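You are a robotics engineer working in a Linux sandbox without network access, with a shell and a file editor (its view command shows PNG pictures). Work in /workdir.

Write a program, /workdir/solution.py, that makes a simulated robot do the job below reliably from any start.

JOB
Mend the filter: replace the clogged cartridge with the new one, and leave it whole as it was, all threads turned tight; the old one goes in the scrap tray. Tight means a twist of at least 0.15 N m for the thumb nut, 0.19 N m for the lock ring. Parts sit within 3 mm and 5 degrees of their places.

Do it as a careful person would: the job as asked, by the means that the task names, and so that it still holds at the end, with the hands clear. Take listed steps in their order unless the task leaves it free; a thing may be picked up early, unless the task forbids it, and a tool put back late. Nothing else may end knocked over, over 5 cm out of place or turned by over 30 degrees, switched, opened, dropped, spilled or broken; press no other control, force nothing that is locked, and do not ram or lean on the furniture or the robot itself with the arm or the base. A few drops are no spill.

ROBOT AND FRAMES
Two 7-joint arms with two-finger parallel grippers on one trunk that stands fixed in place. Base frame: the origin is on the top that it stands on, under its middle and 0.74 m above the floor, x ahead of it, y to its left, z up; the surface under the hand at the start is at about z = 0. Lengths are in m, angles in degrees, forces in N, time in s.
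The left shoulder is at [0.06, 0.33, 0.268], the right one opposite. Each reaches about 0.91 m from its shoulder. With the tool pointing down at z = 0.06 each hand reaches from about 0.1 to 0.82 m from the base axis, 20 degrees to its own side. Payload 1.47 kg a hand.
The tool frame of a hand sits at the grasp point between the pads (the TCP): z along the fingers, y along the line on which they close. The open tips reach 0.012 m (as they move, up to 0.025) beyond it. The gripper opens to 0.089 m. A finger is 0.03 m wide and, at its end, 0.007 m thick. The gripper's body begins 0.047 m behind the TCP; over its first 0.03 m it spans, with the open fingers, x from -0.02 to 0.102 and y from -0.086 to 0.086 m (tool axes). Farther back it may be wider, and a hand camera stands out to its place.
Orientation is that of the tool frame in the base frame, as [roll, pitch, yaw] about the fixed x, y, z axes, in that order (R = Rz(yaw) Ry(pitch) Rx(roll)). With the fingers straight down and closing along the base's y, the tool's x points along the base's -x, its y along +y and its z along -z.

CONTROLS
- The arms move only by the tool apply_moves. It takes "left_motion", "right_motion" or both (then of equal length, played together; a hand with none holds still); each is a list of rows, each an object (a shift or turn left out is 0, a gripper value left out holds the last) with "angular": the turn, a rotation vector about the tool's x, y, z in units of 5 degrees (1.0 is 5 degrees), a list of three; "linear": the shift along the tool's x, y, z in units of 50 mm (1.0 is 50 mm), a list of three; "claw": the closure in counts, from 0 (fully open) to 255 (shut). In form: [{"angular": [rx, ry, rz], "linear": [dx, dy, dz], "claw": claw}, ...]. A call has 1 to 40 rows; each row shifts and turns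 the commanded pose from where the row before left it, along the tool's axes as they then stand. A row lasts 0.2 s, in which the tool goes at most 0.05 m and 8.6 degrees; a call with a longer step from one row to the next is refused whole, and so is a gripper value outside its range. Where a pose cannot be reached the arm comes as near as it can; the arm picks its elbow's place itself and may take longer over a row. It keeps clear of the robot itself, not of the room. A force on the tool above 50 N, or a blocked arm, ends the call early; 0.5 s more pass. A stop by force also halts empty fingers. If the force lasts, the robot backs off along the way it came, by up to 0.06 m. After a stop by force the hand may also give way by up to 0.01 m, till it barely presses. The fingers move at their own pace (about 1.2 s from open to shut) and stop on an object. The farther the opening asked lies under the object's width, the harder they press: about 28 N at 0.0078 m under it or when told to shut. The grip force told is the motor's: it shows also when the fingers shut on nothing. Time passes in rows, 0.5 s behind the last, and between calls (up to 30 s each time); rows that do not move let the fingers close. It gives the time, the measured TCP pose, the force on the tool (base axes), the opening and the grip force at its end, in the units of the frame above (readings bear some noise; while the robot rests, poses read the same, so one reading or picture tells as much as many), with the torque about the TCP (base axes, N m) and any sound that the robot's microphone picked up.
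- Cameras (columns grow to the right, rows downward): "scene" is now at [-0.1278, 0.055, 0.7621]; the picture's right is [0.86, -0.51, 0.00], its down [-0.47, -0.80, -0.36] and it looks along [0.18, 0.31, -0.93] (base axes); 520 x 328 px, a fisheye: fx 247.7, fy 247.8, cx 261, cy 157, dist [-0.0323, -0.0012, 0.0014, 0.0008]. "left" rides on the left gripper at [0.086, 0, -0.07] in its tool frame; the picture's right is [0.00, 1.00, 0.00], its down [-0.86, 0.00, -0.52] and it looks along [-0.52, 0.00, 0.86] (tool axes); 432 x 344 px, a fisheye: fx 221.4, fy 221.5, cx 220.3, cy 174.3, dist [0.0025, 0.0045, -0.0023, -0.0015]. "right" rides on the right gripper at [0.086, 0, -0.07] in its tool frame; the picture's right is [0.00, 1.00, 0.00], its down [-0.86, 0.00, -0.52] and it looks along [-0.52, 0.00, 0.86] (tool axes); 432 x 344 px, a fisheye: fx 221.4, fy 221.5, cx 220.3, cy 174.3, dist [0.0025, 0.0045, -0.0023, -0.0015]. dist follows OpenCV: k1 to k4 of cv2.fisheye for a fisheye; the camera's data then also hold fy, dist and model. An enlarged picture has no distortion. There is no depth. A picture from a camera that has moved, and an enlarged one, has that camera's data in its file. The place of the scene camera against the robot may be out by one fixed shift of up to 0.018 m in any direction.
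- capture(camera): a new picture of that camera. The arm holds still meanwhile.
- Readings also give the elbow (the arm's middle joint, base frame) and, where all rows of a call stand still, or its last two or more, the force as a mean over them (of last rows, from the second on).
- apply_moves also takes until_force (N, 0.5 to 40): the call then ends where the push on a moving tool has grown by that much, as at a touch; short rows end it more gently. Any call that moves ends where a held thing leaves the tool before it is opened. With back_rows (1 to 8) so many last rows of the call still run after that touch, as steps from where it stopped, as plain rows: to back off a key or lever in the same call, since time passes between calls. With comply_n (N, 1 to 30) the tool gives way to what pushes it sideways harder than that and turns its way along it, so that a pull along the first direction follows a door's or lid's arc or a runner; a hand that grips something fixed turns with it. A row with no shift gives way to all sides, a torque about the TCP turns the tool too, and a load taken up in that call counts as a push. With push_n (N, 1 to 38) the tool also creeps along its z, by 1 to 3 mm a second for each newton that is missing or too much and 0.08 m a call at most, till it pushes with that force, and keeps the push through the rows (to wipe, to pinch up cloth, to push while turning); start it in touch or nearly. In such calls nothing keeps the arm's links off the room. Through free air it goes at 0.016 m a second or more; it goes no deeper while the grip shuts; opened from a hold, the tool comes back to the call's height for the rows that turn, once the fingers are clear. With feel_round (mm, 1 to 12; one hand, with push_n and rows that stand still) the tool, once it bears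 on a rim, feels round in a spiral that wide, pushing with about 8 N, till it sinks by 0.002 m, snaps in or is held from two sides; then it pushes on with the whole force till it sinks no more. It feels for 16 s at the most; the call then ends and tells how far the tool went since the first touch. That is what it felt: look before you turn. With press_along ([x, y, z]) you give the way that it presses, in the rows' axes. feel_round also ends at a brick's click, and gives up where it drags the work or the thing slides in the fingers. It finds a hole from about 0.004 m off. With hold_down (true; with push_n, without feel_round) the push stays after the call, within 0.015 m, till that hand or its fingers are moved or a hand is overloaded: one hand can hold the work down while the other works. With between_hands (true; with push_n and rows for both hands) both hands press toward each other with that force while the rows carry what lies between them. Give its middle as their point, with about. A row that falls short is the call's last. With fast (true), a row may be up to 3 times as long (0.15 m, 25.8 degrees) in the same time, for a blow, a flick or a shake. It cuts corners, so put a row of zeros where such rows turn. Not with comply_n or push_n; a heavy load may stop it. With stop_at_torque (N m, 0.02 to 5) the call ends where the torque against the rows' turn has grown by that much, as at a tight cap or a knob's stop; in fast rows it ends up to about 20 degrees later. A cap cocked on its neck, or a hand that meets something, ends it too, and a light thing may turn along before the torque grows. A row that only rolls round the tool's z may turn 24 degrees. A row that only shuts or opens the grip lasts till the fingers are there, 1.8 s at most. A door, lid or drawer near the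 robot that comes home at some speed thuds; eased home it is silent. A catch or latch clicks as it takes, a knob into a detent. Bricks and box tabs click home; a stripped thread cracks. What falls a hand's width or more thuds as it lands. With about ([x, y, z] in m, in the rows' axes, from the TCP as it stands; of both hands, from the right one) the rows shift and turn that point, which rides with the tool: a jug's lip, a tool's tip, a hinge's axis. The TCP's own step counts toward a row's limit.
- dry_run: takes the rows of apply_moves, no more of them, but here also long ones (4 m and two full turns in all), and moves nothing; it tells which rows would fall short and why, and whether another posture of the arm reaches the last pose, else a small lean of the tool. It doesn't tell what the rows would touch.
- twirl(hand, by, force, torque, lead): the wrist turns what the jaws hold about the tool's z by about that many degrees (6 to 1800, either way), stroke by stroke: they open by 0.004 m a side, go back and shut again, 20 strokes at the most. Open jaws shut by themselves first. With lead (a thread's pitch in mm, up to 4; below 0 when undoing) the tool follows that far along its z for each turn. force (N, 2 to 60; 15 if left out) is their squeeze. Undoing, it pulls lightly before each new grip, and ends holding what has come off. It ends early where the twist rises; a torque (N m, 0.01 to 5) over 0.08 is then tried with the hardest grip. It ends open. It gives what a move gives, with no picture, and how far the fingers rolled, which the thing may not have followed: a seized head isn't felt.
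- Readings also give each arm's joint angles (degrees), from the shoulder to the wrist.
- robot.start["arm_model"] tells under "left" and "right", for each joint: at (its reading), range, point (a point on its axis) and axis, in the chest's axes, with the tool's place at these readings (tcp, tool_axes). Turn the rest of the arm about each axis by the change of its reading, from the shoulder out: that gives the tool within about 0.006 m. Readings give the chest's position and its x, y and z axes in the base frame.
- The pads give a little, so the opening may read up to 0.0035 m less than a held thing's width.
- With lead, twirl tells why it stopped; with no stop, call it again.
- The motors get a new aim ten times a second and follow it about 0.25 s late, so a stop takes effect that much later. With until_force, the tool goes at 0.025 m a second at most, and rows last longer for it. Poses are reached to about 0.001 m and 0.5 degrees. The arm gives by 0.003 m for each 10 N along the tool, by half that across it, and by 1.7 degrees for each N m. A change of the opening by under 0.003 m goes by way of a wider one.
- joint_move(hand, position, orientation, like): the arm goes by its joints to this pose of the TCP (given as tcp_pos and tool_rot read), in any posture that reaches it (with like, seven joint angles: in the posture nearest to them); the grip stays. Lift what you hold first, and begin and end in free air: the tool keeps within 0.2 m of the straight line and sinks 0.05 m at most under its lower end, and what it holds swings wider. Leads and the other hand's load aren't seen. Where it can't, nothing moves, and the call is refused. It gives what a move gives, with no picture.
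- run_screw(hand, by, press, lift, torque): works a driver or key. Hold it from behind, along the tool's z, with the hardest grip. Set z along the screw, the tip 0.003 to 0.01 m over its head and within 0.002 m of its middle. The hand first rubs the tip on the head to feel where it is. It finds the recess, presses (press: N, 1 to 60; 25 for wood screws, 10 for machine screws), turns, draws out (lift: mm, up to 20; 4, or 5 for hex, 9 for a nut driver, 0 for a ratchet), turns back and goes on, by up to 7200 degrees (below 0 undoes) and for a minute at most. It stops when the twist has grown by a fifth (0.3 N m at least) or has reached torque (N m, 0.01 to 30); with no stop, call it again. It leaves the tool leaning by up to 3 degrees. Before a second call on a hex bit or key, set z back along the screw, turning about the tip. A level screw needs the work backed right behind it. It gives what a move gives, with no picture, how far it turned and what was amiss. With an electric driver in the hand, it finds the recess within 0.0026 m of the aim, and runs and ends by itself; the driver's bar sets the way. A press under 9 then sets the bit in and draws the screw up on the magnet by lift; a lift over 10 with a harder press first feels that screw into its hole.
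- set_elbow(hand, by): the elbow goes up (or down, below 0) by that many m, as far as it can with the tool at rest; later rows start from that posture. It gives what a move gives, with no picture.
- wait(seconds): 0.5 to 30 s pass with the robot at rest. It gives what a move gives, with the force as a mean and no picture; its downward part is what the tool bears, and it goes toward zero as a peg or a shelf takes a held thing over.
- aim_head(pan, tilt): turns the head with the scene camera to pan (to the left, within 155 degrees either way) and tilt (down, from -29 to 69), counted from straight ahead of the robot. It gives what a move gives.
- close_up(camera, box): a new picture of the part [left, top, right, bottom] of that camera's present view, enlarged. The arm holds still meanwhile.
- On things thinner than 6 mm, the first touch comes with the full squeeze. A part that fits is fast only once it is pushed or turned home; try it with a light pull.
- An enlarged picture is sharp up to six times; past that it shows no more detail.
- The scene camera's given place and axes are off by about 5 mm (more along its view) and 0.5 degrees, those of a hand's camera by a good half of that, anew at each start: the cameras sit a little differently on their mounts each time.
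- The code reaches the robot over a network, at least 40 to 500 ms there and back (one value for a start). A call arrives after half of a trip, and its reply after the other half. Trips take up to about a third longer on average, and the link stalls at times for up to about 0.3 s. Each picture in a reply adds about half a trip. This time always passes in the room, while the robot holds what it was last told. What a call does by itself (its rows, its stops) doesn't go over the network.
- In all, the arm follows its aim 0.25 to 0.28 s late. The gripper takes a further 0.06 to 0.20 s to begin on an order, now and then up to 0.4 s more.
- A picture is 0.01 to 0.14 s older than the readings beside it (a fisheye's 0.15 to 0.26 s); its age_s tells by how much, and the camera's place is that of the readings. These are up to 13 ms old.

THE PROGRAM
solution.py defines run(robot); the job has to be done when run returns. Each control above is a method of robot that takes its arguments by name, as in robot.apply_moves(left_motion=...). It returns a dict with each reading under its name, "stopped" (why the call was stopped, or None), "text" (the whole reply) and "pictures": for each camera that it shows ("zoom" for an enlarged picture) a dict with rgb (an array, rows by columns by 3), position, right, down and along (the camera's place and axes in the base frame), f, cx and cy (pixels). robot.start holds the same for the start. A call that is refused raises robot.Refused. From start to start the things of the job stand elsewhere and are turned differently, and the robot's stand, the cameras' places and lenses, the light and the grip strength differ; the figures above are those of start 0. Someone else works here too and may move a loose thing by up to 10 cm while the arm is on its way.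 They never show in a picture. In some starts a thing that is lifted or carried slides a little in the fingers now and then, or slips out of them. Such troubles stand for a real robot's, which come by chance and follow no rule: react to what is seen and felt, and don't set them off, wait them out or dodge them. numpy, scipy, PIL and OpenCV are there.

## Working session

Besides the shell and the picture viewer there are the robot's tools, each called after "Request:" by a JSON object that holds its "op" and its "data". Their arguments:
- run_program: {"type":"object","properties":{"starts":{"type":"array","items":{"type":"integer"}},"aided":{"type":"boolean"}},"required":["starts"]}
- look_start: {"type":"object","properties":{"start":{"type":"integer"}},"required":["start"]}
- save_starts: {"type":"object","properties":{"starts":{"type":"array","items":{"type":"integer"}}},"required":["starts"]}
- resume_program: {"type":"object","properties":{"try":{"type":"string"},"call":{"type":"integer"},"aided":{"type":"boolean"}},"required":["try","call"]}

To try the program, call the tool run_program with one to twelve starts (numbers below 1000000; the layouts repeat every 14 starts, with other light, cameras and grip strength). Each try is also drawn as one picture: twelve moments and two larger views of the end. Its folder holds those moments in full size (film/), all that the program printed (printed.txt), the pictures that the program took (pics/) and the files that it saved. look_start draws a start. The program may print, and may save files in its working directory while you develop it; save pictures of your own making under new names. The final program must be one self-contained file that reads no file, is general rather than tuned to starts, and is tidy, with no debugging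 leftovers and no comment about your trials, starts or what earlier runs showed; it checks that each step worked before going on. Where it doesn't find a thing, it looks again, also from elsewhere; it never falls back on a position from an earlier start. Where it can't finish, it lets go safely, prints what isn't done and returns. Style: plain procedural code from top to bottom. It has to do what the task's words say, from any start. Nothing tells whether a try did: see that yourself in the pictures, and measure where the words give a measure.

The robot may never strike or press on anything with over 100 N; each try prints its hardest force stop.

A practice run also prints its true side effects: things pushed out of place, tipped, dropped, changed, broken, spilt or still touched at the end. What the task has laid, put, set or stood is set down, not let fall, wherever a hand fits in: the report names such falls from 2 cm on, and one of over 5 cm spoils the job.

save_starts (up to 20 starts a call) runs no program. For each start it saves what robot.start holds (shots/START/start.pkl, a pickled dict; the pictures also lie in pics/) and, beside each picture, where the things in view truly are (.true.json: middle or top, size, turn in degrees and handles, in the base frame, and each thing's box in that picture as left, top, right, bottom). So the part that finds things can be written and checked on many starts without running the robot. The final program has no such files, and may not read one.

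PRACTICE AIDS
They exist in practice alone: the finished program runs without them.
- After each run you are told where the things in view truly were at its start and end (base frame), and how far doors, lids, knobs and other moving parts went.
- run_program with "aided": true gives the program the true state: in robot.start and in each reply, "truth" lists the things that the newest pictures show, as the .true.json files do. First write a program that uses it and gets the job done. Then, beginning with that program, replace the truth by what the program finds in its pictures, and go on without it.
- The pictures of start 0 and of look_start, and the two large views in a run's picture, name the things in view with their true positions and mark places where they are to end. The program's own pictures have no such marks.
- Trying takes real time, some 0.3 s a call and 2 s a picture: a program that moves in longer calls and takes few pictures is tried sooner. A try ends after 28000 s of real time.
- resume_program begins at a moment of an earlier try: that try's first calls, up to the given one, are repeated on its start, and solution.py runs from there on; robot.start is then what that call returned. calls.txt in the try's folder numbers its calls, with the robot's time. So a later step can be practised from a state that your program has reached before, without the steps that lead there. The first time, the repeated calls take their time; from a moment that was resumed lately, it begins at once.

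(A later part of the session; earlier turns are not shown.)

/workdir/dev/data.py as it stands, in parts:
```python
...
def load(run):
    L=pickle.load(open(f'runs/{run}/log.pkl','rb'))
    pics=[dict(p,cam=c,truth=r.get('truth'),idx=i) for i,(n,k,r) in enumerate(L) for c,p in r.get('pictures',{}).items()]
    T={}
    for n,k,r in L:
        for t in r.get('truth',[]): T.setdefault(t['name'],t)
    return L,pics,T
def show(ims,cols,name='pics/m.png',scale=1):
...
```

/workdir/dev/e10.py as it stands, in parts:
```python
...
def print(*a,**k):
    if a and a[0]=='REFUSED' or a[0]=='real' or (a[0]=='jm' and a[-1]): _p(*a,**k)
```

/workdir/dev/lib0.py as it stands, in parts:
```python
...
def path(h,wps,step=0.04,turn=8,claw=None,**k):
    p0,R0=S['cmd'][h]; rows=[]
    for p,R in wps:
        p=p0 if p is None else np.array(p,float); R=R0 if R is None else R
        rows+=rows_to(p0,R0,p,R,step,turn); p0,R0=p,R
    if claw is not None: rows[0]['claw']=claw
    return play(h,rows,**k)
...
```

View /workdir/pics/m.png

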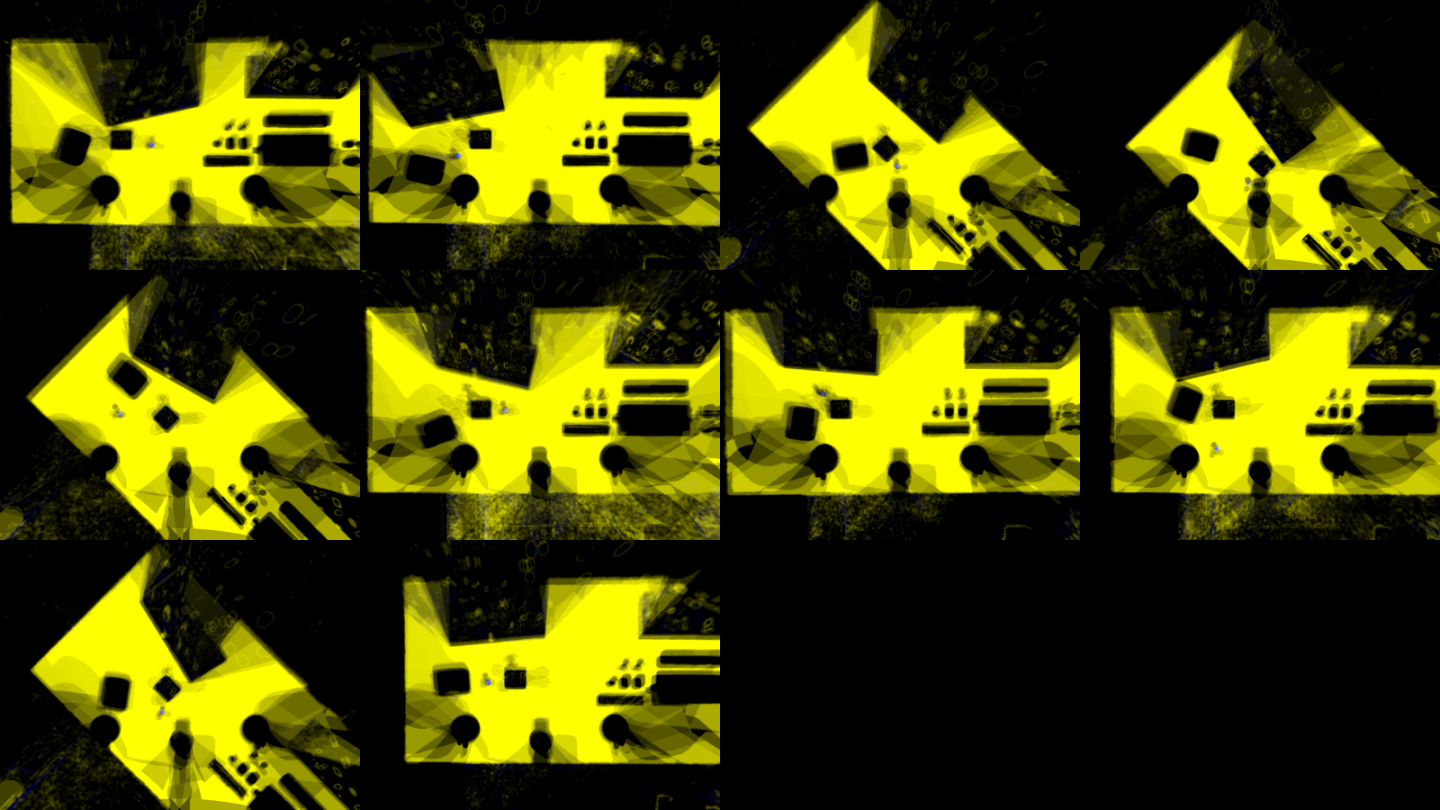

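```bash
cd /workdir && ls . src dev runs && cat src/*.py
```

```text
.:
dev
mont.py
pics
runs
shots
solution.py
src
start0
summ.py

dev:
col.py
data.py
e1.py
e10.py
e2.py
e3.py
e4.py
e5.py
e6.py
e7.py
e8.py
e9.py
feas.py
lib0.py
ortho.py
t_survey.py
track.py

runs:
002_start2
003_start2
004_start2
005_start2
006_start2
007_start2
008_start2
009_start2
010_start2
011_start2
012_start2
013_start2
014_start2
015_start0
015_start1
015_start10
015_start11
015_start12
015_start18
015_start3
015_start5
015_start6
015_start8

src:
00_head.py
10_geom.py
20_pics.py
"""Replace the clogged cartridge of the air filter.

The lock ring is turned with a slanted grip from the side; the bowl, which carries the loose ring on its
flange, the thumb nut, the baffle disc and the cartridges are handled from above.
Lengths are in metres, angles in degrees, places in the base frame.
"""
import cv2
import numpy as np
from scipy import ndimage
from scipy.optimize import least_squares
from scipy.spatial.transform import Rotation

HANDS = ("left", "right")
UP = np.array([0.0, 0.0, 1.0])

# The map of the bench.
CELL = 0.004
GRID = np.stack(np.meshgrid(np.arange(-0.3, 0.9, CELL), np.arange(-0.8, 0.8, CELL), indexing="ij"), -1)

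# What the program knows at the moment: readings, aims, the map and the places of the things.
state = {}


# ---------------------------------------------------------------- geometry

def turn_z(angle):
    return Rotation.from_euler("z", angle, degrees=True).as_matrix()


def tool_axes(heading, lean=0.0):
    """Fingers down, the camera's side toward heading; with a lean the fingers point toward heading too."""
    return Rotation.from_euler("yz", [-lean, heading], degrees=True).as_matrix() @ np.diag([1.0, -1.0, -1.0])


def at_height(place, z):
    return np.array([place[0], place[1], z])


def bearing(vector):
    return np.degrees(np.arctan2(vector[1], vector[0]))


def wrap(angle):
    return (angle + 180.0) % 360.0 - 180.0


def circle(radius, z=0.0, count=12):
    angles = np.arange(count) * 2 * np.pi / count
    return np.stack([radius * np.cos(angles), radius * np.sin(angles), np.full(count, z)], -1)


def lattice(xs, ys, zs):
    return np.array([(x, y, z) for x in xs for y in ys for z in zs], float)


# ---------------------------------------------------------------- pictures

def project(picture, points):
    offset = np.asarray(points, float) - picture["position"]
    x, y, z = offset @ picture["right"], offset @ picture["down"], offset @ picture["along"]
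    if "dist" in picture:
        radius = np.hypot(x, y) + 1e-12
        angle = np.minimum(np.arctan2(radius, z), 1.4)
        scale = angle * np.polyval([*picture["dist"][::-1], 1.0], angle ** 2) / radius
    else:
        scale = 1.0 / np.maximum(z, 1e-6)
    return np.stack([picture["cx"] + picture["f"] * scale * x,
                     picture["cy"] + picture.get("fy", picture["f"]) * scale * y], -1)


def sample(image, pixels):
    pixels = np.clip(pixels, -100, 2000).astype(np.float32)
    table = pixels if pixels.ndim == 3 else pixels[None]
    values = cv2.remap(image, table[..., 0], table[..., 1], cv2.INTER_LINEAR)
    return values if pixels.ndim == 3 else values[0]


def log_colours(picture):
    """Red against green, blue against green and brightness, on a scale that ignores the light's strength."""
    logs = np.log(cv2.GaussianBlur(picture["rgb"].astype(np.float32), (0, 0), 0.7) + 6)
    return np.dstack([logs[..., 0] - logs[..., 1], logs[..., 2] - logs[..., 1], logs.mean(2)])


def open_view(picture):
    """The pixels that show neither the lens's rim nor the camera's own open gripper."""
    rows, columns = np.indices(picture["rgb"].shape[:2])
    if "dist" not in picture:
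        return np.ones(rows.shape, np.float32)
    u, v = (columns - picture["cx"]) / picture["f"], (rows - picture["cy"]) / picture["f"]
    free = np.hypot(u, v) < 1.0
    if picture["camera"] != "scene":
        free &= (v < 0.55) & ~((v > 0.15) & (abs(u) > 0.3) & (abs(u) < 0.42 + v))
    return free.astype(np.float32)


def learn_bench_colour(pictures):
    """Each camera's colour of the bench: the yellowest large surface in front of the robot."""
    front = lattice(np.arange(0.05, 0.4, 0.01), np.arange(-0.3, 0.3, 0.01), [0.0])
    for camera in {picture["camera"] for picture in pictures}:
        colours = []
        for picture in pictures:
            if picture["camera"] == camera:
                pixels = project(picture, front)
                colours.append(sample(log_colours(picture), pixels)[sample(open_view(picture), pixels) > 0.99])
        colours = np.vstack(colours)
        blueness = np.percentile(colours[:, 1], 20)
        for _ in range(4):
            bench = np.median(colours[abs(colours[:, 1] - blueness) < 0.04], 0)
            blueness = bench[1]
        state["bench colour"][camera] = bench


def materials(picture):
    """For each material, how much each pixel looks like it, from 0 to 1."""
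    if "materials" not in picture:
        red, blue, light = np.moveaxis(log_colours(picture) - state["bench colour"][picture["camera"]], -1, 0)

        def over(value, low, high):
            return np.clip((value - low) / (high - low), 0, 1)

        looks = {
            "bench": over(abs(red), 0.1, 0.06) * over(abs(blue), 0.08, 0.05) * over(light, -1.0, -0.7),
            "red": over(red, 0.25, 0.55) * over(blue, -0.15, 0.0),
            "blue": over(blue - red, 0.5, 0.8),
            "brass": over(blue, -0.15, -0.45) * over(red, 0.4, 0.3),
            "dark": over(light, -0.45, -0.85) * over(abs(red), 0.3, 0.2) * over(abs(blue - 0.12), 0.3, 0.2),
            "pale": over(abs(blue - 0.16), 0.13, 0.09) * over(abs(red), 0.2, 0.15) * over(light, -0.6, -0.3),
            "print": over(cv2.blur(abs(light - cv2.blur(light, (7, 7))), (17, 17)), 0.02, 0.05),
            "any": 1.0,
        }
        visible = open_view(picture)
        picture["materials"] = {name: (look * visible).astype(np.float32) for name, look in looks.items()}
    return picture["materials"]


def layer(pictures, z, cells=GRID):
    """For each material, the share of the pictures that show it at height z over each cell."""
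    points = np.dstack([cells, np.full(cells.shape[:2], z)])
    sums = {}
    for picture in pictures:
        pixels = project(picture, points)
        for name, image in materials(picture).items():
            sums[name] = sums.get(name, 0) + sample(image, pixels)
    views = np.maximum(sums["any"], min(len(pictures), 3))
    return {name: total / views for name, total in sums.items()}


def spread(share, offsets):
    """The mean of a map over a pattern of offsets, around each cell."""
    steps = np.rint(np.asarray(offsets)[:, :2] / CELL).astype(int)
    pad = abs(steps).max()
    padded = np.pad(share, pad)
    rows, columns = share.shape
    return sum(padded[pad + i:pad + i + rows, pad + j:pad + j + columns] for i, j in steps) / len(steps)


def peak(score, cells=GRID):
    index = np.unravel_index(np.argmax(score), score.shape)
    return float(score[index]), cells[index]


def best_turn(score_at, yaws, cells=GRID):
    """The best (score, place, yaw) of a pattern that may be turned."""
    return max(((*peak(score_at(turn_z(yaw).T), cells), yaw) for yaw in yaws), key=lambda found: found[0])


# ---------------------------------------------------------------- finding things from afar

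def spot_filter(pictures):
    plate = spread(layer(pictures, 0.005)["blue"], circle(0.04, count=24))
    ring = spread(layer(pictures, 0.055)["dark"], circle(0.026))
    nut = spread(layer(pictures, 0.125)["brass"], circle(0.006))
    nipple = spread(layer(pictures, 0.148)["brass"], circle(0.003))
    return peak((plate * ring * nut * nipple) ** 0.25)


def spot_tray(pictures, cells=GRID):
    red = layer(pictures, 0.025, cells)["red"]
    inside = lattice(np.linspace(-0.058, 0.058, 9), np.linspace(-0.043, 0.043, 7), [0])
    outside = np.vstack([lattice([-0.08, 0.08], np.linspace(-0.04, 0.04, 5), [0]),
                         lattice(np.linspace(-0.06, 0.06, 7), [-0.065, 0.065], [0])])
    return best_turn(lambda turn: spread(red, inside @ turn) - spread(red, outside @ turn), range(0, 180, 6), cells)


def cartridge_score(pictures, cells=GRID):
    top = layer(pictures, 0.044, cells)
    side = layer(pictures, 0.012, cells)["pale"]
    return spread(top["dark"], circle(0.006)) * (1 - spread(top["dark"], circle(0.022))) ** 4 \
        * np.sqrt(spread(side, circle(0.004)) * spread(top["bench"], circle(0.026)))


def spot_leaflets(pictures):
    """The printed cards that stand on the bench: the middle of each one's front edge and the way it leans."""
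    heights = (0.03, 0.09, 0.15, 0.21)
    levels = [layer(pictures, z) for z in heights]
    cards = [level["print"] * (0.5 + 0.5 * level["pale"]) - level["bench"] for level in levels]
    ground = layer(pictures, 0.0)["bench"]
    across = np.linspace(-0.19, 0.19, 9)
    left = np.ones(ground.shape, np.float32)

    def score_at(turn):
        card = sum(spread(share, lattice([z / 2], across, [0]) @ turn) for share, z in zip(cards, heights))
        edge = spread(ground, lattice([-0.012], across, [0]) @ turn) - spread(ground, lattice([0.012], across, [0]) @ turn)
        return (card / len(heights) + edge) / 2 * left

    found = []
    for _ in range(2):
        score, place, yaw = best_turn(score_at, range(0, 360, 4))
        found.append((score, place, yaw))
        left = left * (np.linalg.norm(GRID - place, axis=-1) > 0.3)
    return found
```

```bash
cd /workdir && cat dev/lib0.py dev/e10.py dev/data.py dev/t_survey.py
```

```text
import numpy as np, pickle, time
from scipy.spatial.transform import Rotation as Rot
np.set_printoptions(precision=4,suppress=True,linewidth=160)
S={}
LOG=[]
def init(robot):
    S['robot']=robot; S['r']=dict(robot.start); S['t0']=time.time()
def call(name,**k):
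    r=getattr(S['robot'],name)(**k)
    S['r'].update(r)
    LOG.append((name,k,r))
    return r
def dump():
    pickle.dump(LOG,open('log.pkl','wb'))
def pose(h):
    return np.array(S['r'][h+'_tcp_pos']),Rot.from_euler('xyz',S['r'][h+'_tool_rot'],degrees=True).as_matrix()
def Rz(a): return Rot.from_euler('z',a,degrees=True).as_matrix()
def Ry(a): return Rot.from_euler('y',a,degrees=True).as_matrix()
def tool(az,tilt=0):
    """camera side towards azimuth az; tilt>0: fingers point towards az (camera on top)"""
    return Rz(az)@Ry(-tilt)@np.diag([1.,-1,-1])
def rows_to(p0,R0,p1,R1,step=0.04,turn=8):
    w=Rot.from_matrix(R0.T@R1).as_rotvec(degrees=True)
    n=max(1,int(np.ceil(max(np.linalg.norm(p1-p0)/step,np.linalg.norm(w)/turn))))
    out=[];R=R0
    for i in range(n):
        out.append({'linear':(R.T@(p1-p0)/n/0.05).tolist(),'angular':(w/n/5).tolist()})
        R=R@Rot.from_rotvec(w/n,degrees=True).as_matrix()
    return out
def play(h,rows,**k):
    for i in range(0,len(rows),40):
        r=call('apply_moves',**{h+'_motion':rows[i:i+40]},**k)
        if r['stopped']: break
    return r
def go(h,p=None,R=None,step=0.04,turn=8,claw=None,**k):
    p0,R0=pose(h)
    p=p0 if p is None else np.array(p,float); R=R0 if R is None else R
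    rows=rows_to(p0,R0,p,R,step,turn)
    if claw is not None: rows[0]['claw']=claw
    return play(h,rows,**k)
def grip(h,c):
    return play(h,[{'claw':c}])
def st(h,tag=''):
    r=S['r']
    print(tag,'t',r['t'],r[h+'_tcp_pos'],r[h+'_tool_rot'],'F',r[h+'_ft_force'],'T',r[h+'_wrist_torque'],'w',r[h+'_gripper_width'],r[h+'_gripper_force'],r['stopped'] or '')
def project(pic,P):
    d=np.atleast_2d(P)-pic['position']
    x,y,z=d@pic['right'],d@pic['down'],d@pic['along']
    if 'dist' not in pic: return np.stack([pic['cx']+pic['f']*x/z,pic['cy']+pic['f']*y/z],-1)
    rr=np.hypot(x,y)+1e-12; th=np.arctan2(rr,z); k=pic['dist']
    td=th*(1+k[0]*th**2+k[1]*th**4+k[2]*th**6+k[3]*th**8)
    return np.stack([pic['cx']+pic['f']*td*x/rr,pic['cy']+pic['fy']*td*y/rr],-1)
def zoom(cam,P,rad,pic=None):
    pic=pic or call('capture',camera=cam)['pictures'][cam]
    u=project(pic,P)[0]; s=pic['f']*rad/np.linalg.norm(np.array(P)-pic['position'])
    H,W=pic['rgb'].shape[:2]
    return call('close_up',camera=cam,box=[int(max(0,u[0]-s)),int(max(0,u[1]-s)),int(min(W,u[0]+s)),int(min(H,u[1]+s))])['pictures']['zoom']
def truth(name):
    return [t for t in S['r']['truth'] if t['name']==name and 'centre' in t][0]
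def tr(*names):
    for t in S['r'].get('truth',[]):
        if t['name'] in names and 'centre' in t: print('   ',t['name'],t['centre'],t['yaw'],t['tilt'],t['foot_top_z'])
def run(robot):
    init(robot)
    try: main(robot)
    finally:
        dump(); print('real',round(time.time()-S['t0']))
def rodr(a,th):
    K=np.array([[0,-a[2],a[1]],[a[2],0,-a[0]],[-a[1],a[0],0]])
    return np.eye(3)+np.sin(th)*K+(1-np.cos(th))*K@K
def fk(h,q):
    m=S['model'][h]; R=np.eye(3); t=np.array(S['chest']); P=[];A=[]
    for i in range(7):
        a=np.array(m['axis'][i]);a=a/np.linalg.norm(a); p=np.array(m['point'][i])
        P.append(R@p+t);A.append(R@a)
        Ri=rodr(a,np.radians(q[i]-m['at'][i]))
        t=t+R@(p-Ri@p); R=R@Ri
    return R@np.array(m['tcp'])+t, R@np.array(m['tool_axes']).T, np.array(P),np.array(A)
def ik(h,p,R,q,it=40):
    q=np.array(q,float); rg=np.array(S['model'][h]['range'])
    for _ in range(it):
        p0,R0,P,A=fk(h,q)
        e=np.r_[p-p0,0.3*Rot.from_matrix(R@R0.T).as_rotvec()]
        if np.linalg.norm(e)<2e-4: break
        J=np.vstack([np.cross(A,p0-P).T,0.3*A.T])
        d=J.T@np.linalg.solve(J@J.T+1e-4*np.eye(6),e)
        d*=min(1,0.4/np.abs(d).max())
        q=np.clip(q+np.degrees(d),rg[:,0],rg[:,1])
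    return q,np.linalg.norm(e)
def setmodel(s):
    S['model']=s['arm_model'];S['chest']=s['chest position']
def J(h): return np.array(S['r'][h+'_joint angles'])
def predict(h,p,R,q=None):
    q=J(h) if q is None else q; p0,R0,_,_=fk(h,q); w=Rot.from_matrix(R0.T@R).as_rotvec()
    for s in np.linspace(0,1,20): q,e=ik(h,p0+s*(np.array(p)-p0),R0@Rot.from_rotvec(s*w).as_matrix(),q)
    return q
def init(robot):
    S['robot']=robot; S['r']=dict(robot.start); S['t0']=time.time()
    if 'left_tcp_pos' not in S['r']: call('wait',seconds=0.5)
    if 'arm_model' in robot.start: setmodel(S['r'])
    S['cmd']={h:pose(h) for h in ('left','right')}
def notes(r):
    return [l for l in r['text'].split('\n') if not l.startswith(('left_','right_','chest','t:','head pan','left joints','right joints'))]
def play(h,rows,**k):
    for i in range(0,len(rows),40):
        r=call('apply_moves',**{h+'_motion':rows[i:i+40]},**k)
        p,R=S['cmd'][h]
        for row in rows[i:i+40]:
            p=p+R@np.array(row.get('linear',[0,0,0]))*.05; R=R@Rot.from_rotvec(np.array(row.get('angular',[0,0,0]))*5,degrees=True).as_matrix()
        S['cmd'][h]=p,R
        if notes(r): print('  !',notes(r))
        if r['stopped'] or 'out of reach' in r['text'] or 'push_n' in k or 'comply_n' in k:
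            S['cmd'][h]=pose(h); break
    return r
def path(h,wps,step=0.04,turn=8,claw=None,**k):
    p0,R0=S['cmd'][h]; rows=[]
    for p,R in wps:
        p=p0 if p is None else np.array(p,float); R=R0 if R is None else R
        rows+=rows_to(p0,R0,p,R,step,turn); p0,R0=p,R
    if claw is not None: rows[0]['claw']=claw
    return play(h,rows,**k)
def go(h,p=None,R=None,**k): return path(h,[(p,R)],**k)
def rel(h,d,**k): return go(h,S['cmd'][h][0]+d,**k)
def cl(w): return int(round(np.clip((0.089-w)/0.089*255,0,255)))
def wait(h,tag='',s=0.5): call('wait',seconds=s); st(h,tag)
def side(F,az,z,tilt=55,back=0.005): return np.r_[F[:2],z]-Rz(az)@[back,0,0],tool(az,tilt)
def jm(h,p,R,like):
    r=call('joint_move',hand=h,position=list(map(float,p)),orientation=Rot.from_matrix(R).as_euler('xyz',degrees=True).tolist(),like=list(map(float,like)))
    S['cmd'][h]=(np.array(p,float),R) if not r['stopped'] else pose(h)
    print('jm',np.round(like),J(h).round(),notes(r)); st(h)
def sync(h,g=0.6):
    p,R=pose(h); f=R.T@np.array(S['r'][h+'_ft_force']); p=p-R@(f*[0.00015,0.00015,0.0003])
    pc,Rc=S['cmd'][h]
    S['cmd'][h]=pc+g*(p-pc),Rc@Rot.from_rotvec(g*Rot.from_matrix(Rc.T@R).as_rotvec()).as_matrix()
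def settle(h,p,R,tol=0.0005,n=6):
    p=np.array(p,float); es=[]
    for i in range(n):
        go(h,p,R); sync(h,1.0 if i==0 else 0.7)
        e=pose(h)[0]-p; es.append((e*1000).round(1).tolist())
        if np.hypot(*e[:2])<tol and abs(e[2])<0.001: break
    print('settle',es)
def look(h,P,rad,*names):
    z=zoom(h,np.array(P,float),rad); tr(*names); return z
def inhand(h,*names):
    p,R=pose(h); return look(h,p+R@[0,0,0.025],0.035,*names)
def notes(r):
    return [l[:150] for l in r['text'].split('\n') if not l.startswith(('left_','right_','chest','t:','head pan','left joints','right joints')) and 'as much as was asked' not in l]
def st(h,tag=''):
    r=S['r']
    print(tag,r[h+'_tcp_pos'],r[h+'_tool_rot'],'F',r[h+'_ft_force'],'T',r[h+'_wrist_torque'],'w',r[h+'_gripper_width'],r[h+'_gripper_force'],'STOP' if r['stopped'] else '')
def settle(h,p,R,tol=0.0005,n=6):
    p=np.array(p,float)
    for i in range(n):
        go(h,p,R); sync(h,0.7 if i==0 else 0.4)
        e=pose(h)[0]-p
        if np.hypot(*e[:2])<tol and abs(e[2])<0.001: break
    print('settle',i+1,(e*1000).round(1))
U=np.array([0,0,1.])
MODEL={'arm_model': {'left': {'at': [-59.14, -27.34, 32.57, 117.21, 14.36, 86.46, 149.49], 'range': [[-175.0, 175.0], [-116.0, 118.0], [-175.0, 175.0], [-3.0, 181.0], [-175.0, 175.0], [-95.0, 178.0], [-175.0, 175.0]], 'point': [[0.06, 0.33, 0.0], [0.06, 0.33, 0.0], [-0.009, 0.2145, 0.2603], [0.0354, 0.2337, 0.2806], [0.3437, 0.3929, 0.3343], [0.3437, 0.3929, 0.3343], [0.4092, 0.4314, 0.2373]], 'axis': [[0.0, 0.0, -1.0], [-0.8584, 0.513, 0.0], [0.2356, 0.3943, -0.8883], [-0.4781, 0.8428, 0.2473], [-0.8602, -0.5062, 0.0619], [-0.5072, 0.8618, -0.0004], [-0.0001, 0.0004, 1.0]], 'slides': [False, False, False, False, False, False, False], 'tcp': [0.4093, 0.4313, 0.0875], 'tool_axes':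 [[-1.0, 0.0006, -0.0001], [0.0006, 1.0, -0.0004], [0.0001, -0.0004, -1.0]]}, 'right': {'at': [34.07, 12.06, 8.48, 82.37, -1.77, 85.7, -137.48], 'range': [[-175.0, 175.0], [-116.0, 118.0], [-175.0, 175.0], [-3.0, 181.0], [-175.0, 175.0], [-95.0, 178.0], [-175.0, 175.0]], 'point': [[0.06, -0.33, 0.0], [0.06, -0.33, 0.0], [0.1107, -0.2957, 0.2866], [0.1484, -0.2608, 0.2757], [0.4062, -0.028, 0.3273], [0.4062, -0.028, 0.3273], [0.4622, 0.0234, 0.2303]], 'axis': [[0.0, 0.0, 1.0], [-0.5602, 0.8283, 0.0], [0.1731, 0.1171, 0.9779], [-0.6735, 0.7385, 0.0308], [0.7352, 0.6737, -0.0749], [-0.6756, 0.7373, -0.0001], [0.0, 0.0, -1.0]], 'slides': [False, False, False, False, False, False, False], 'tcp': [0.4622, 0.0234, 0.0805], 'tool_axes': [[-1.0, 0.0003, 0.0], [0.0003, 1.0, 0.0], [0.0, 0.0, -1.0]]}}, 'chest position': [-0.0, 0.0001, 0.268]}
def posture(h,p,R):
    m=S['model'][h]; d=np.array(p[:2])-m['point'][0][:2]; rad=np.degrees(np.arctan2(d[1],d[0]))
    az=np.degrees(np.arctan2(R[0,1],-R[1,1]))
    q0=[rad*m['axis'][0][2],-25,0,140,0,60,((az-rad+180)%360-180)*np.sign(m['axis'][6][2])]
    return ik(h,np.array(p),R,q0)[0]
def main(robot):
    setmodel(robot.start); LOG.append(('start',{},robot.start))
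    def view(h,p,az):
        jm(h,p,tool(az),posture(h,p,tool(az))); call('capture',camera=h)
    def head(pan): call('aim_head',pan=pan,tilt=62); call('capture',camera='scene')
    view('left',[0.28,0.3,0.35],140)
    view('right',[0.27,-0.08,0.35],170)
    view('right',[0.27,-0.08,0.35],45); head(-45)
    view('right',[0.28,-0.3,0.35],110); head(0)
    view('left',[0.28,0.3,0.35],-110)
    view('left',[0.27,0.08,0.35],-170)
    view('left',[0.27,0.08,0.35],-45); head(45)
    F=np.r_[truth('lock ring')['centre'][:2],0]; h='left'
    rad=np.degrees(np.arctan2(F[1]-0.33,F[0]-0.06))
    for az,z in ((-90,0.33),(0,0.33),(-90,0.22),(90,0.22)):
        p=F+z*U; R=tool(rad+az)
        try: jm(h,p,R,posture(h,p,R))
        except robot.Refused as e: print('REFUSED',e); continue
        call('wait',seconds=0.5)
        zoom(h,F+0.04*U,0.075)
import builtins
_p=builtins.print
def print(*a,**k):
    if a and a[0]=='REFUSED' or a[0]=='real' or (a[0]=='jm' and a[-1]): _p(*a,**k)
import pickle,glob,sys,cv2
sys.path.insert(0,'dev')
import numpy as np
from PIL import Image
np.set_printoptions(precision=4,suppress=True,linewidth=170)
def load(run):
    L=pickle.load(open(f'runs/{run}/log.pkl','rb'))
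    pics=[dict(p,cam=c,truth=r.get('truth'),idx=i) for i,(n,k,r) in enumerate(L) for c,p in r.get('pictures',{}).items()]
    T={}
    for n,k,r in L:
        for t in r.get('truth',[]): T.setdefault(t['name'],t)
    return L,pics,T
def show(ims,cols,name='pics/m.png',scale=1):
    ims=[np.clip(i,0,255).astype('u1') for i in ims]
    ims=[np.dstack([i]*3) if i.ndim==2 else i for i in ims]
    if scale!=1: ims=[cv2.resize(i,None,fx=scale,fy=scale,interpolation=cv2.INTER_AREA) for i in ims]
    h=max(i.shape[0] for i in ims);w=max(i.shape[1] for i in ims)
    M=np.zeros((h*((len(ims)+cols-1)//cols),w*cols,3),'u1')
    for k,i in enumerate(ims): M[h*(k//cols):h*(k//cols)+i.shape[0],w*(k%cols):w*(k%cols)+i.shape[1]]=i
    Image.fromarray(M).save(name)
import sys,time; sys.path.insert(0,'dev')
from data import *
for f in sorted(glob.glob('src/*.py')): exec(open(f).read())
out=[]
for run in sorted(glob.glob('runs/'+sys.argv[1]+'_*')):
    L,P,T=load(run[5:]); P=[dict(p,camera=p['cam']) for p in P if p['cam']!='zoom'][:13]
    t=time.time(); state['bench colour']={}; learn_bench_colour(P)
    s,p=spot_filter(P); o=f"{run[9:]} filt {s:.2f} {((p-T['lock ring']['centre'][:2])*1000).round()}"
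    tt=T['scrap tray']; s,p,y=spot_tray(P); o+=f" tray {s:.2f} {((p-tt.get('top',tt.get('centre'))[:2])*1000).round()} {(y-tt['yaw']+90)%180-90}"
    c=cartridge_score(P); s,p=peak(c); s2,p2=peak(c*(np.linalg.norm(GRID-p,axis=-1)>.04)); o+=f" cart {s:.2f} {((p-T['cartridge']['centre'][:2])*1000).round()} 2nd {s2:.2f} {p2.round(2)}"
    lf=spot_leaflets(P); tt=T['filter leaflet']; y0=tt['yaw']+90
    for s,p,y in lf: o+=f" leaf {s:.2f} {((at_height(p,0)-tt['centre'])@turn_z(y0)*1000)[:2].round()} {wrap(y-y0)}"
    print(o,round(time.time()-t,1))
    g=layer(P,0)['bench']; out.append(np.dstack([g*255,g*255,c*600])[::-1,::-1])
show(out,4,scale=.9)
```

```bash
cd /workdir && cat dev/e5.py dev/e6.py dev/e7.py dev/e8.py dev/e9.py | head -220; python -c "
import sys; sys.path.insert(0,'dev')
from data import *
ims=[]
for r in ['015_start0','015_start6','015_start11']:
    L,P,T=load(r)
    ims+=[p['rgb'] for p in P if p['cam']=='zoom']
show(ims,4,scale=0.9)
print([ (k,v) for k,v in T.items()][:30])
"
```

```text
def put(h,B,z,R,name,w):
    path(h,[(B+0.2*U,R),(B+(z+0.008)*U,R)]); sync(h)
    go(h,B+(z-0.004)*U,step=0.002,until_force=3); st(h,'down'); tr(name)
    grip(h,cl(w)); go(h,B+(z+0.05)*U); look(h,B+(z-0.015)*U,0.03,name); go(h,B+0.2*U)
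def main(robot):
    F=np.array([0.2773,0.16,0]); h='left'; R=tool(-38)
    rel(h,0.05*U); go(h,None,tool(60)); go(h,None,R); inhand(h,'thumb nut')
    put(h,np.array([0.2,0.08,0]),0.0275,R,'thumb nut',0.045)
    go(h,F+0.2*U); settle(h,F+0.16*U,R); look(h,F+0.115*U,0.03)
    settle(h,F+0.1275*U,R); grip(h,cl(0.024)); st(h,'disc'); sync(h)
    go(h,F+0.16*U,step=0.004,until_force=10); st(h,'lift'); go(h,F+0.2*U); inhand(h,'baffle disc')
    put(h,np.array([0.36,0.24,0]),0.0265,tool(-120),'baffle disc',0.05)
    go(h,F+0.2*U,R); settle(h,F+0.16*U,R); look(h,F+0.11*U,0.03)
    settle(h,F+0.105*U,R); grip(h,cl(0.018)); st(h,'old'); sync(h)
    go(h,F+0.19*U,step=0.005,until_force=10); st(h,'lift'); go(h,F+0.2*U); inhand(h,'clogged cartridge')
    put(h,np.array([0.273,0.338,0.004]),0.048,R,'clogged cartridge',0.045)
    go(h,F+0.2*U,R); settle(h,F+0.16*U,R); look(h,F+0.1*U,0.05)
    C=np.array([0.144,0.222,0])
    go(h,[0.2,0.19,0.2],tool(-52)); print(J(h)); go(h,C+0.2*U); print(J(h)); st(h)
    for z in (0.15,0.1,0.048):
        print(z,call('dry_run',left_motion=rows_to(*S['cmd'][h],C+z*U,tool(-52)))['text'])
def pick(h,B,z,R,name,w):
    path(h,[(B+0.2*U,R),(B+(z+0.05)*U,R)],claw=cl(w+0.02)); sync(h); print(J(h)); look(h,B+(z-0.015)*U,0.03,name)
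    B=np.r_[truth(name)['centre'][:2],0]; off=-0.012*R[:,2]*[1,1,0]
    settle(h,B+z*U+off,R); grip(h,cl(w-0.008)); st(h,'got'); print(J(h)); sync(h); go(h,B+0.2*U); inhand(h,name)
    return off
def main(robot):
    F=np.array([0.2773,0.16,0]); h='left'
    off=pick(h,np.array([0.144,0.222,0]),0.046,tool(-52,-15),'cartridge',0.026); print(J(h))
    R=tool(-38,-15)
    go(h,F+0.2*U,R); settle(h,F+off+0.175*U+[0.001,0,0],R)
    go(h,F+off+0.098*U,step=0.003,until_force=5); st(h,'in'); tr('cartridge')
    if pose(h)[0][2]>0.11:
        sync(h,1); go(h,F+off+0.098*U,step=0.003,until_force=5); st(h,'in'); tr('cartridge')
    if pose(h)[0][2]>0.11: return
    grip(h,cl(0.045)); go(h,F+off+0.2*U); tr('cartridge')
    R=tool(-38)
    pick(h,np.array([0.36,0.24,0]),0.0265,tool(-90),'baffle disc',0.032)
    go(h,F+0.2*U,R); settle(h,F+0.153*U,R)
    go(h,F+0.12*U,step=0.002,until_force=5); st(h,'in'); tr('baffle disc')
    if pose(h)[0][2]>0.132: return
    grip(h,cl(0.045)); go(h,F+0.2*U); tr('baffle disc')
    pick(h,np.array([0.2,0.08,0]),0.0275,tool(-90),'thumb nut',0.025)
    go(h,F+0.2*U,R); settle(h,F+0.153*U,R)
    go(h,F+0.135*U,step=0.001,until_force=4); st(h,'in'); tr('thumb nut')
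    for i in range(4):
        r=call('twirl',hand=h,by=360 if i==0 else 1080,lead=1,force=25,torque=0.22); st(h,'tw'); print(notes(r),J(h)); tr('thumb nut')
        if r['stopped']: break
def pick(h,B,z,R,name,w):
    path(h,[(B+0.2*U,R),(B+(z+0.05)*U,R)],claw=cl(w+0.02)); sync(h); print(J(h)); look(h,B+(z-0.015)*U,0.03,name)
    B=np.r_[truth(name)['centre'][:2],0]; off=-0.012*R[:,2]*[1,1,0]
    settle(h,B+z*U+off,R); grip(h,cl(w-0.008)); st(h,'got'); print(J(h)); sync(h); go(h,B+0.2*U); inhand(h,name)
    return off
def main(robot):
    F=np.array([0.2773,0.16,0]); h='left'
    R=pose(h)[1]; off=-0.012*R[:,2]*[1,1,0]
    play(h,[{}]*5,push_n=8,feel_round=3,press_along=(R.T@-U).tolist()); st(h,'feel'); print(S['r']['t']); tr('cartridge')
    p=pose(h)[0]; go(h,[p[0],p[1],0.098],step=0.003,until_force=8,comply_n=2); st(h,'in'); tr('cartridge')
    if pose(h)[0][2]>0.11: return
    grip(h,cl(0.045)); go(h,F+off+0.2*U); tr('cartridge')
    R=tool(-38)
    pick(h,np.array([0.36,0.24,0]),0.0265,tool(-90),'baffle disc',0.032)
    go(h,F+0.2*U,R); settle(h,F+0.153*U,R)
    go(h,F+0.12*U,step=0.002,until_force=5); st(h,'in'); tr('baffle disc')
    if pose(h)[0][2]>0.132: return
    grip(h,cl(0.045)); go(h,F+0.2*U); tr('baffle disc')
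    pick(h,np.array([0.2,0.08,0]),0.0275,tool(-90),'thumb nut',0.025)
    go(h,F+0.2*U,R); settle(h,F+0.153*U,R)
    go(h,F+0.135*U,step=0.001,until_force=4); st(h,'in'); tr('thumb nut')
    play(h,[{}]*5,push_n=5); st(h,'push'); tr('thumb nut')
    for i in range(4):
        r=call('twirl',hand=h,by=360 if i==0 else 1080,lead=1,force=25,torque=0.22); st(h,'tw'); print(notes(r),J(h)); tr('thumb nut')
        if r['stopped']: break
def main(robot):
    F=np.array([0.2773,0.16,0]); h='left'; R=tool(-38)
    setmodel(MODEL)
    go(h,F+0.2*U,None); go(h,None,tool(-120))
    B=np.array([0.3007,-0.0007,0])
    go(h,B+0.2*U,R,claw=cl(0.06)); settle(h,B+0.073*U,R); grip(h,cl(0.034)); st(h,'bowl'); sync(h)
    path(h,[(B+0.22*U,R),(F+0.22*U,R)]); settle(h,F+0.215*U,R); tr('lock ring','filter bowl')
    go(h,F+0.14*U,step=0.005,until_force=5); settle(h,F+0.14*U,R); tr('lock ring','filter bowl')
    go(h,F+0.12*U,step=0.002,until_force=5); st(h,'down'); tr('lock ring','filter bowl')
    grip(h,cl(0.06)); go(h,F+0.22*U); look(h,F+0.1*U,0.06,'lock ring','filter bowl')
    go('left',[0.38,0.42,0.35],tool(60))
    h='right'
    p,R=side(F,66,0.2,55,0.07)
    q,e=ik(h,p,R,[66,10,0,146,0,-30,0]); jm(h,p,R,q)
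    go(h,*side(F,66,0.09,55,0.06),claw=cl(0.070)); sync(h)
    z=0.074
    go(h,*side(F,66,z),step=0.015); sync(h)
    path(h,[side(F,a,z) for a in np.linspace(66,111,7)[1:]]); sync(h)
    for i in range(16):
        go(h,*side(F,111,z))
        grip(h,cl(0.052)); sync(h)
        z=max(z-0.0005,0.068)
        r=path(h,[side(F,a,z-0.001) for a in np.linspace(111,21,25)[1:]],stop_at_torque=0.2); st(h,'turned'); sync(h); tr('lock ring')
        if r['stopped']: break
        grip(h,cl(0.068))
        path(h,[side(F,a,z) for a in np.linspace(21,111,13)[1:]]); sync(h)
    wait(h)
def main(robot):
    F=np.array([0.2773,0.16,0]); h='right'
    grip(h,255); sync(h,1)
    az=S['r']['right_tool_rot'][2]
    for i in range(22):
        az-=1 if i<10 else 3
        r=path(h,[side(F,az,0.0675)]*4); sync(h,0.0)
        T=np.array(r[h+'_wrist_torque'])+np.cross(pose(h)[0]-F,r[h+'_ft_force'])
        print(round(az,1),r['right_tool_rot'][2],T[2].round(2),truth('lock ring')['yaw'],r['right_gripper_width'],end=' | ')
[('cartridge', {'name': 'cartridge', 'centre': [0.086, 0.048, 0.022], 'size': [0.026, 0.026, 0.044], 'yaw': -67.0, 'tilt': 0, 'foot_top_z': [0.0, 0.044]}), ('baffle disc', {'name': 'baffle disc', 'centre': [0.168, -0.012, 0.106], 'size': [0.032, 0.032, 0.01], 'yaw': -135.0, 'tilt': 0, 'foot_top_z': [0.101, 0.111]}), ('filter bowl', {'name': 'filter bowl', 'centre': [0.168, -0.012, 0.104], 'size': [0.047, 0.047, 0.103], 'yaw': -135.0, 'tilt': 0, 'foot_top_z': [0.052, 0.155]}), ('thumb nut', {'name': 'thumb nut', 'centre': [0.168, -0.012, 0.118], 'size': [0.025, 0.025, 0.015], 'yaw': -135.0, 'tilt': 0, 'foot_top_z': [0.111, 0.126]}), ('lock ring', {'name': 'lock ring', 'centre': [0.168, -0.012, 0.053], 'size': [0.057, 0.057, 0.017], 'yaw': -135.0, 'tilt': 0, 'foot_top_z': [0.044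, 0.061]}), ('clogged cartridge', {'name': 'clogged cartridge', 'centre': [0.168, -0.012, 0.079], 'size': [0.026, 0.026, 0.044], 'yaw': -135.0, 'tilt': 0, 'foot_top_z': [0.057, 0.101]}), ('scrap tray', {'name': 'scrap tray', 'top': [0.243, 0.253, 0.004], 'size': [0.12, 0.09], 'yaw': -106.0}), ('filter leaflet', {'name': 'filter leaflet', 'centre': [0.388, -0.059, 0.133], 'size': [0.42, 0.193, 0.265], 'yaw': -144.0, 'tilt': 0, 'foot_top_z': [0.0, 0.265]})]
```

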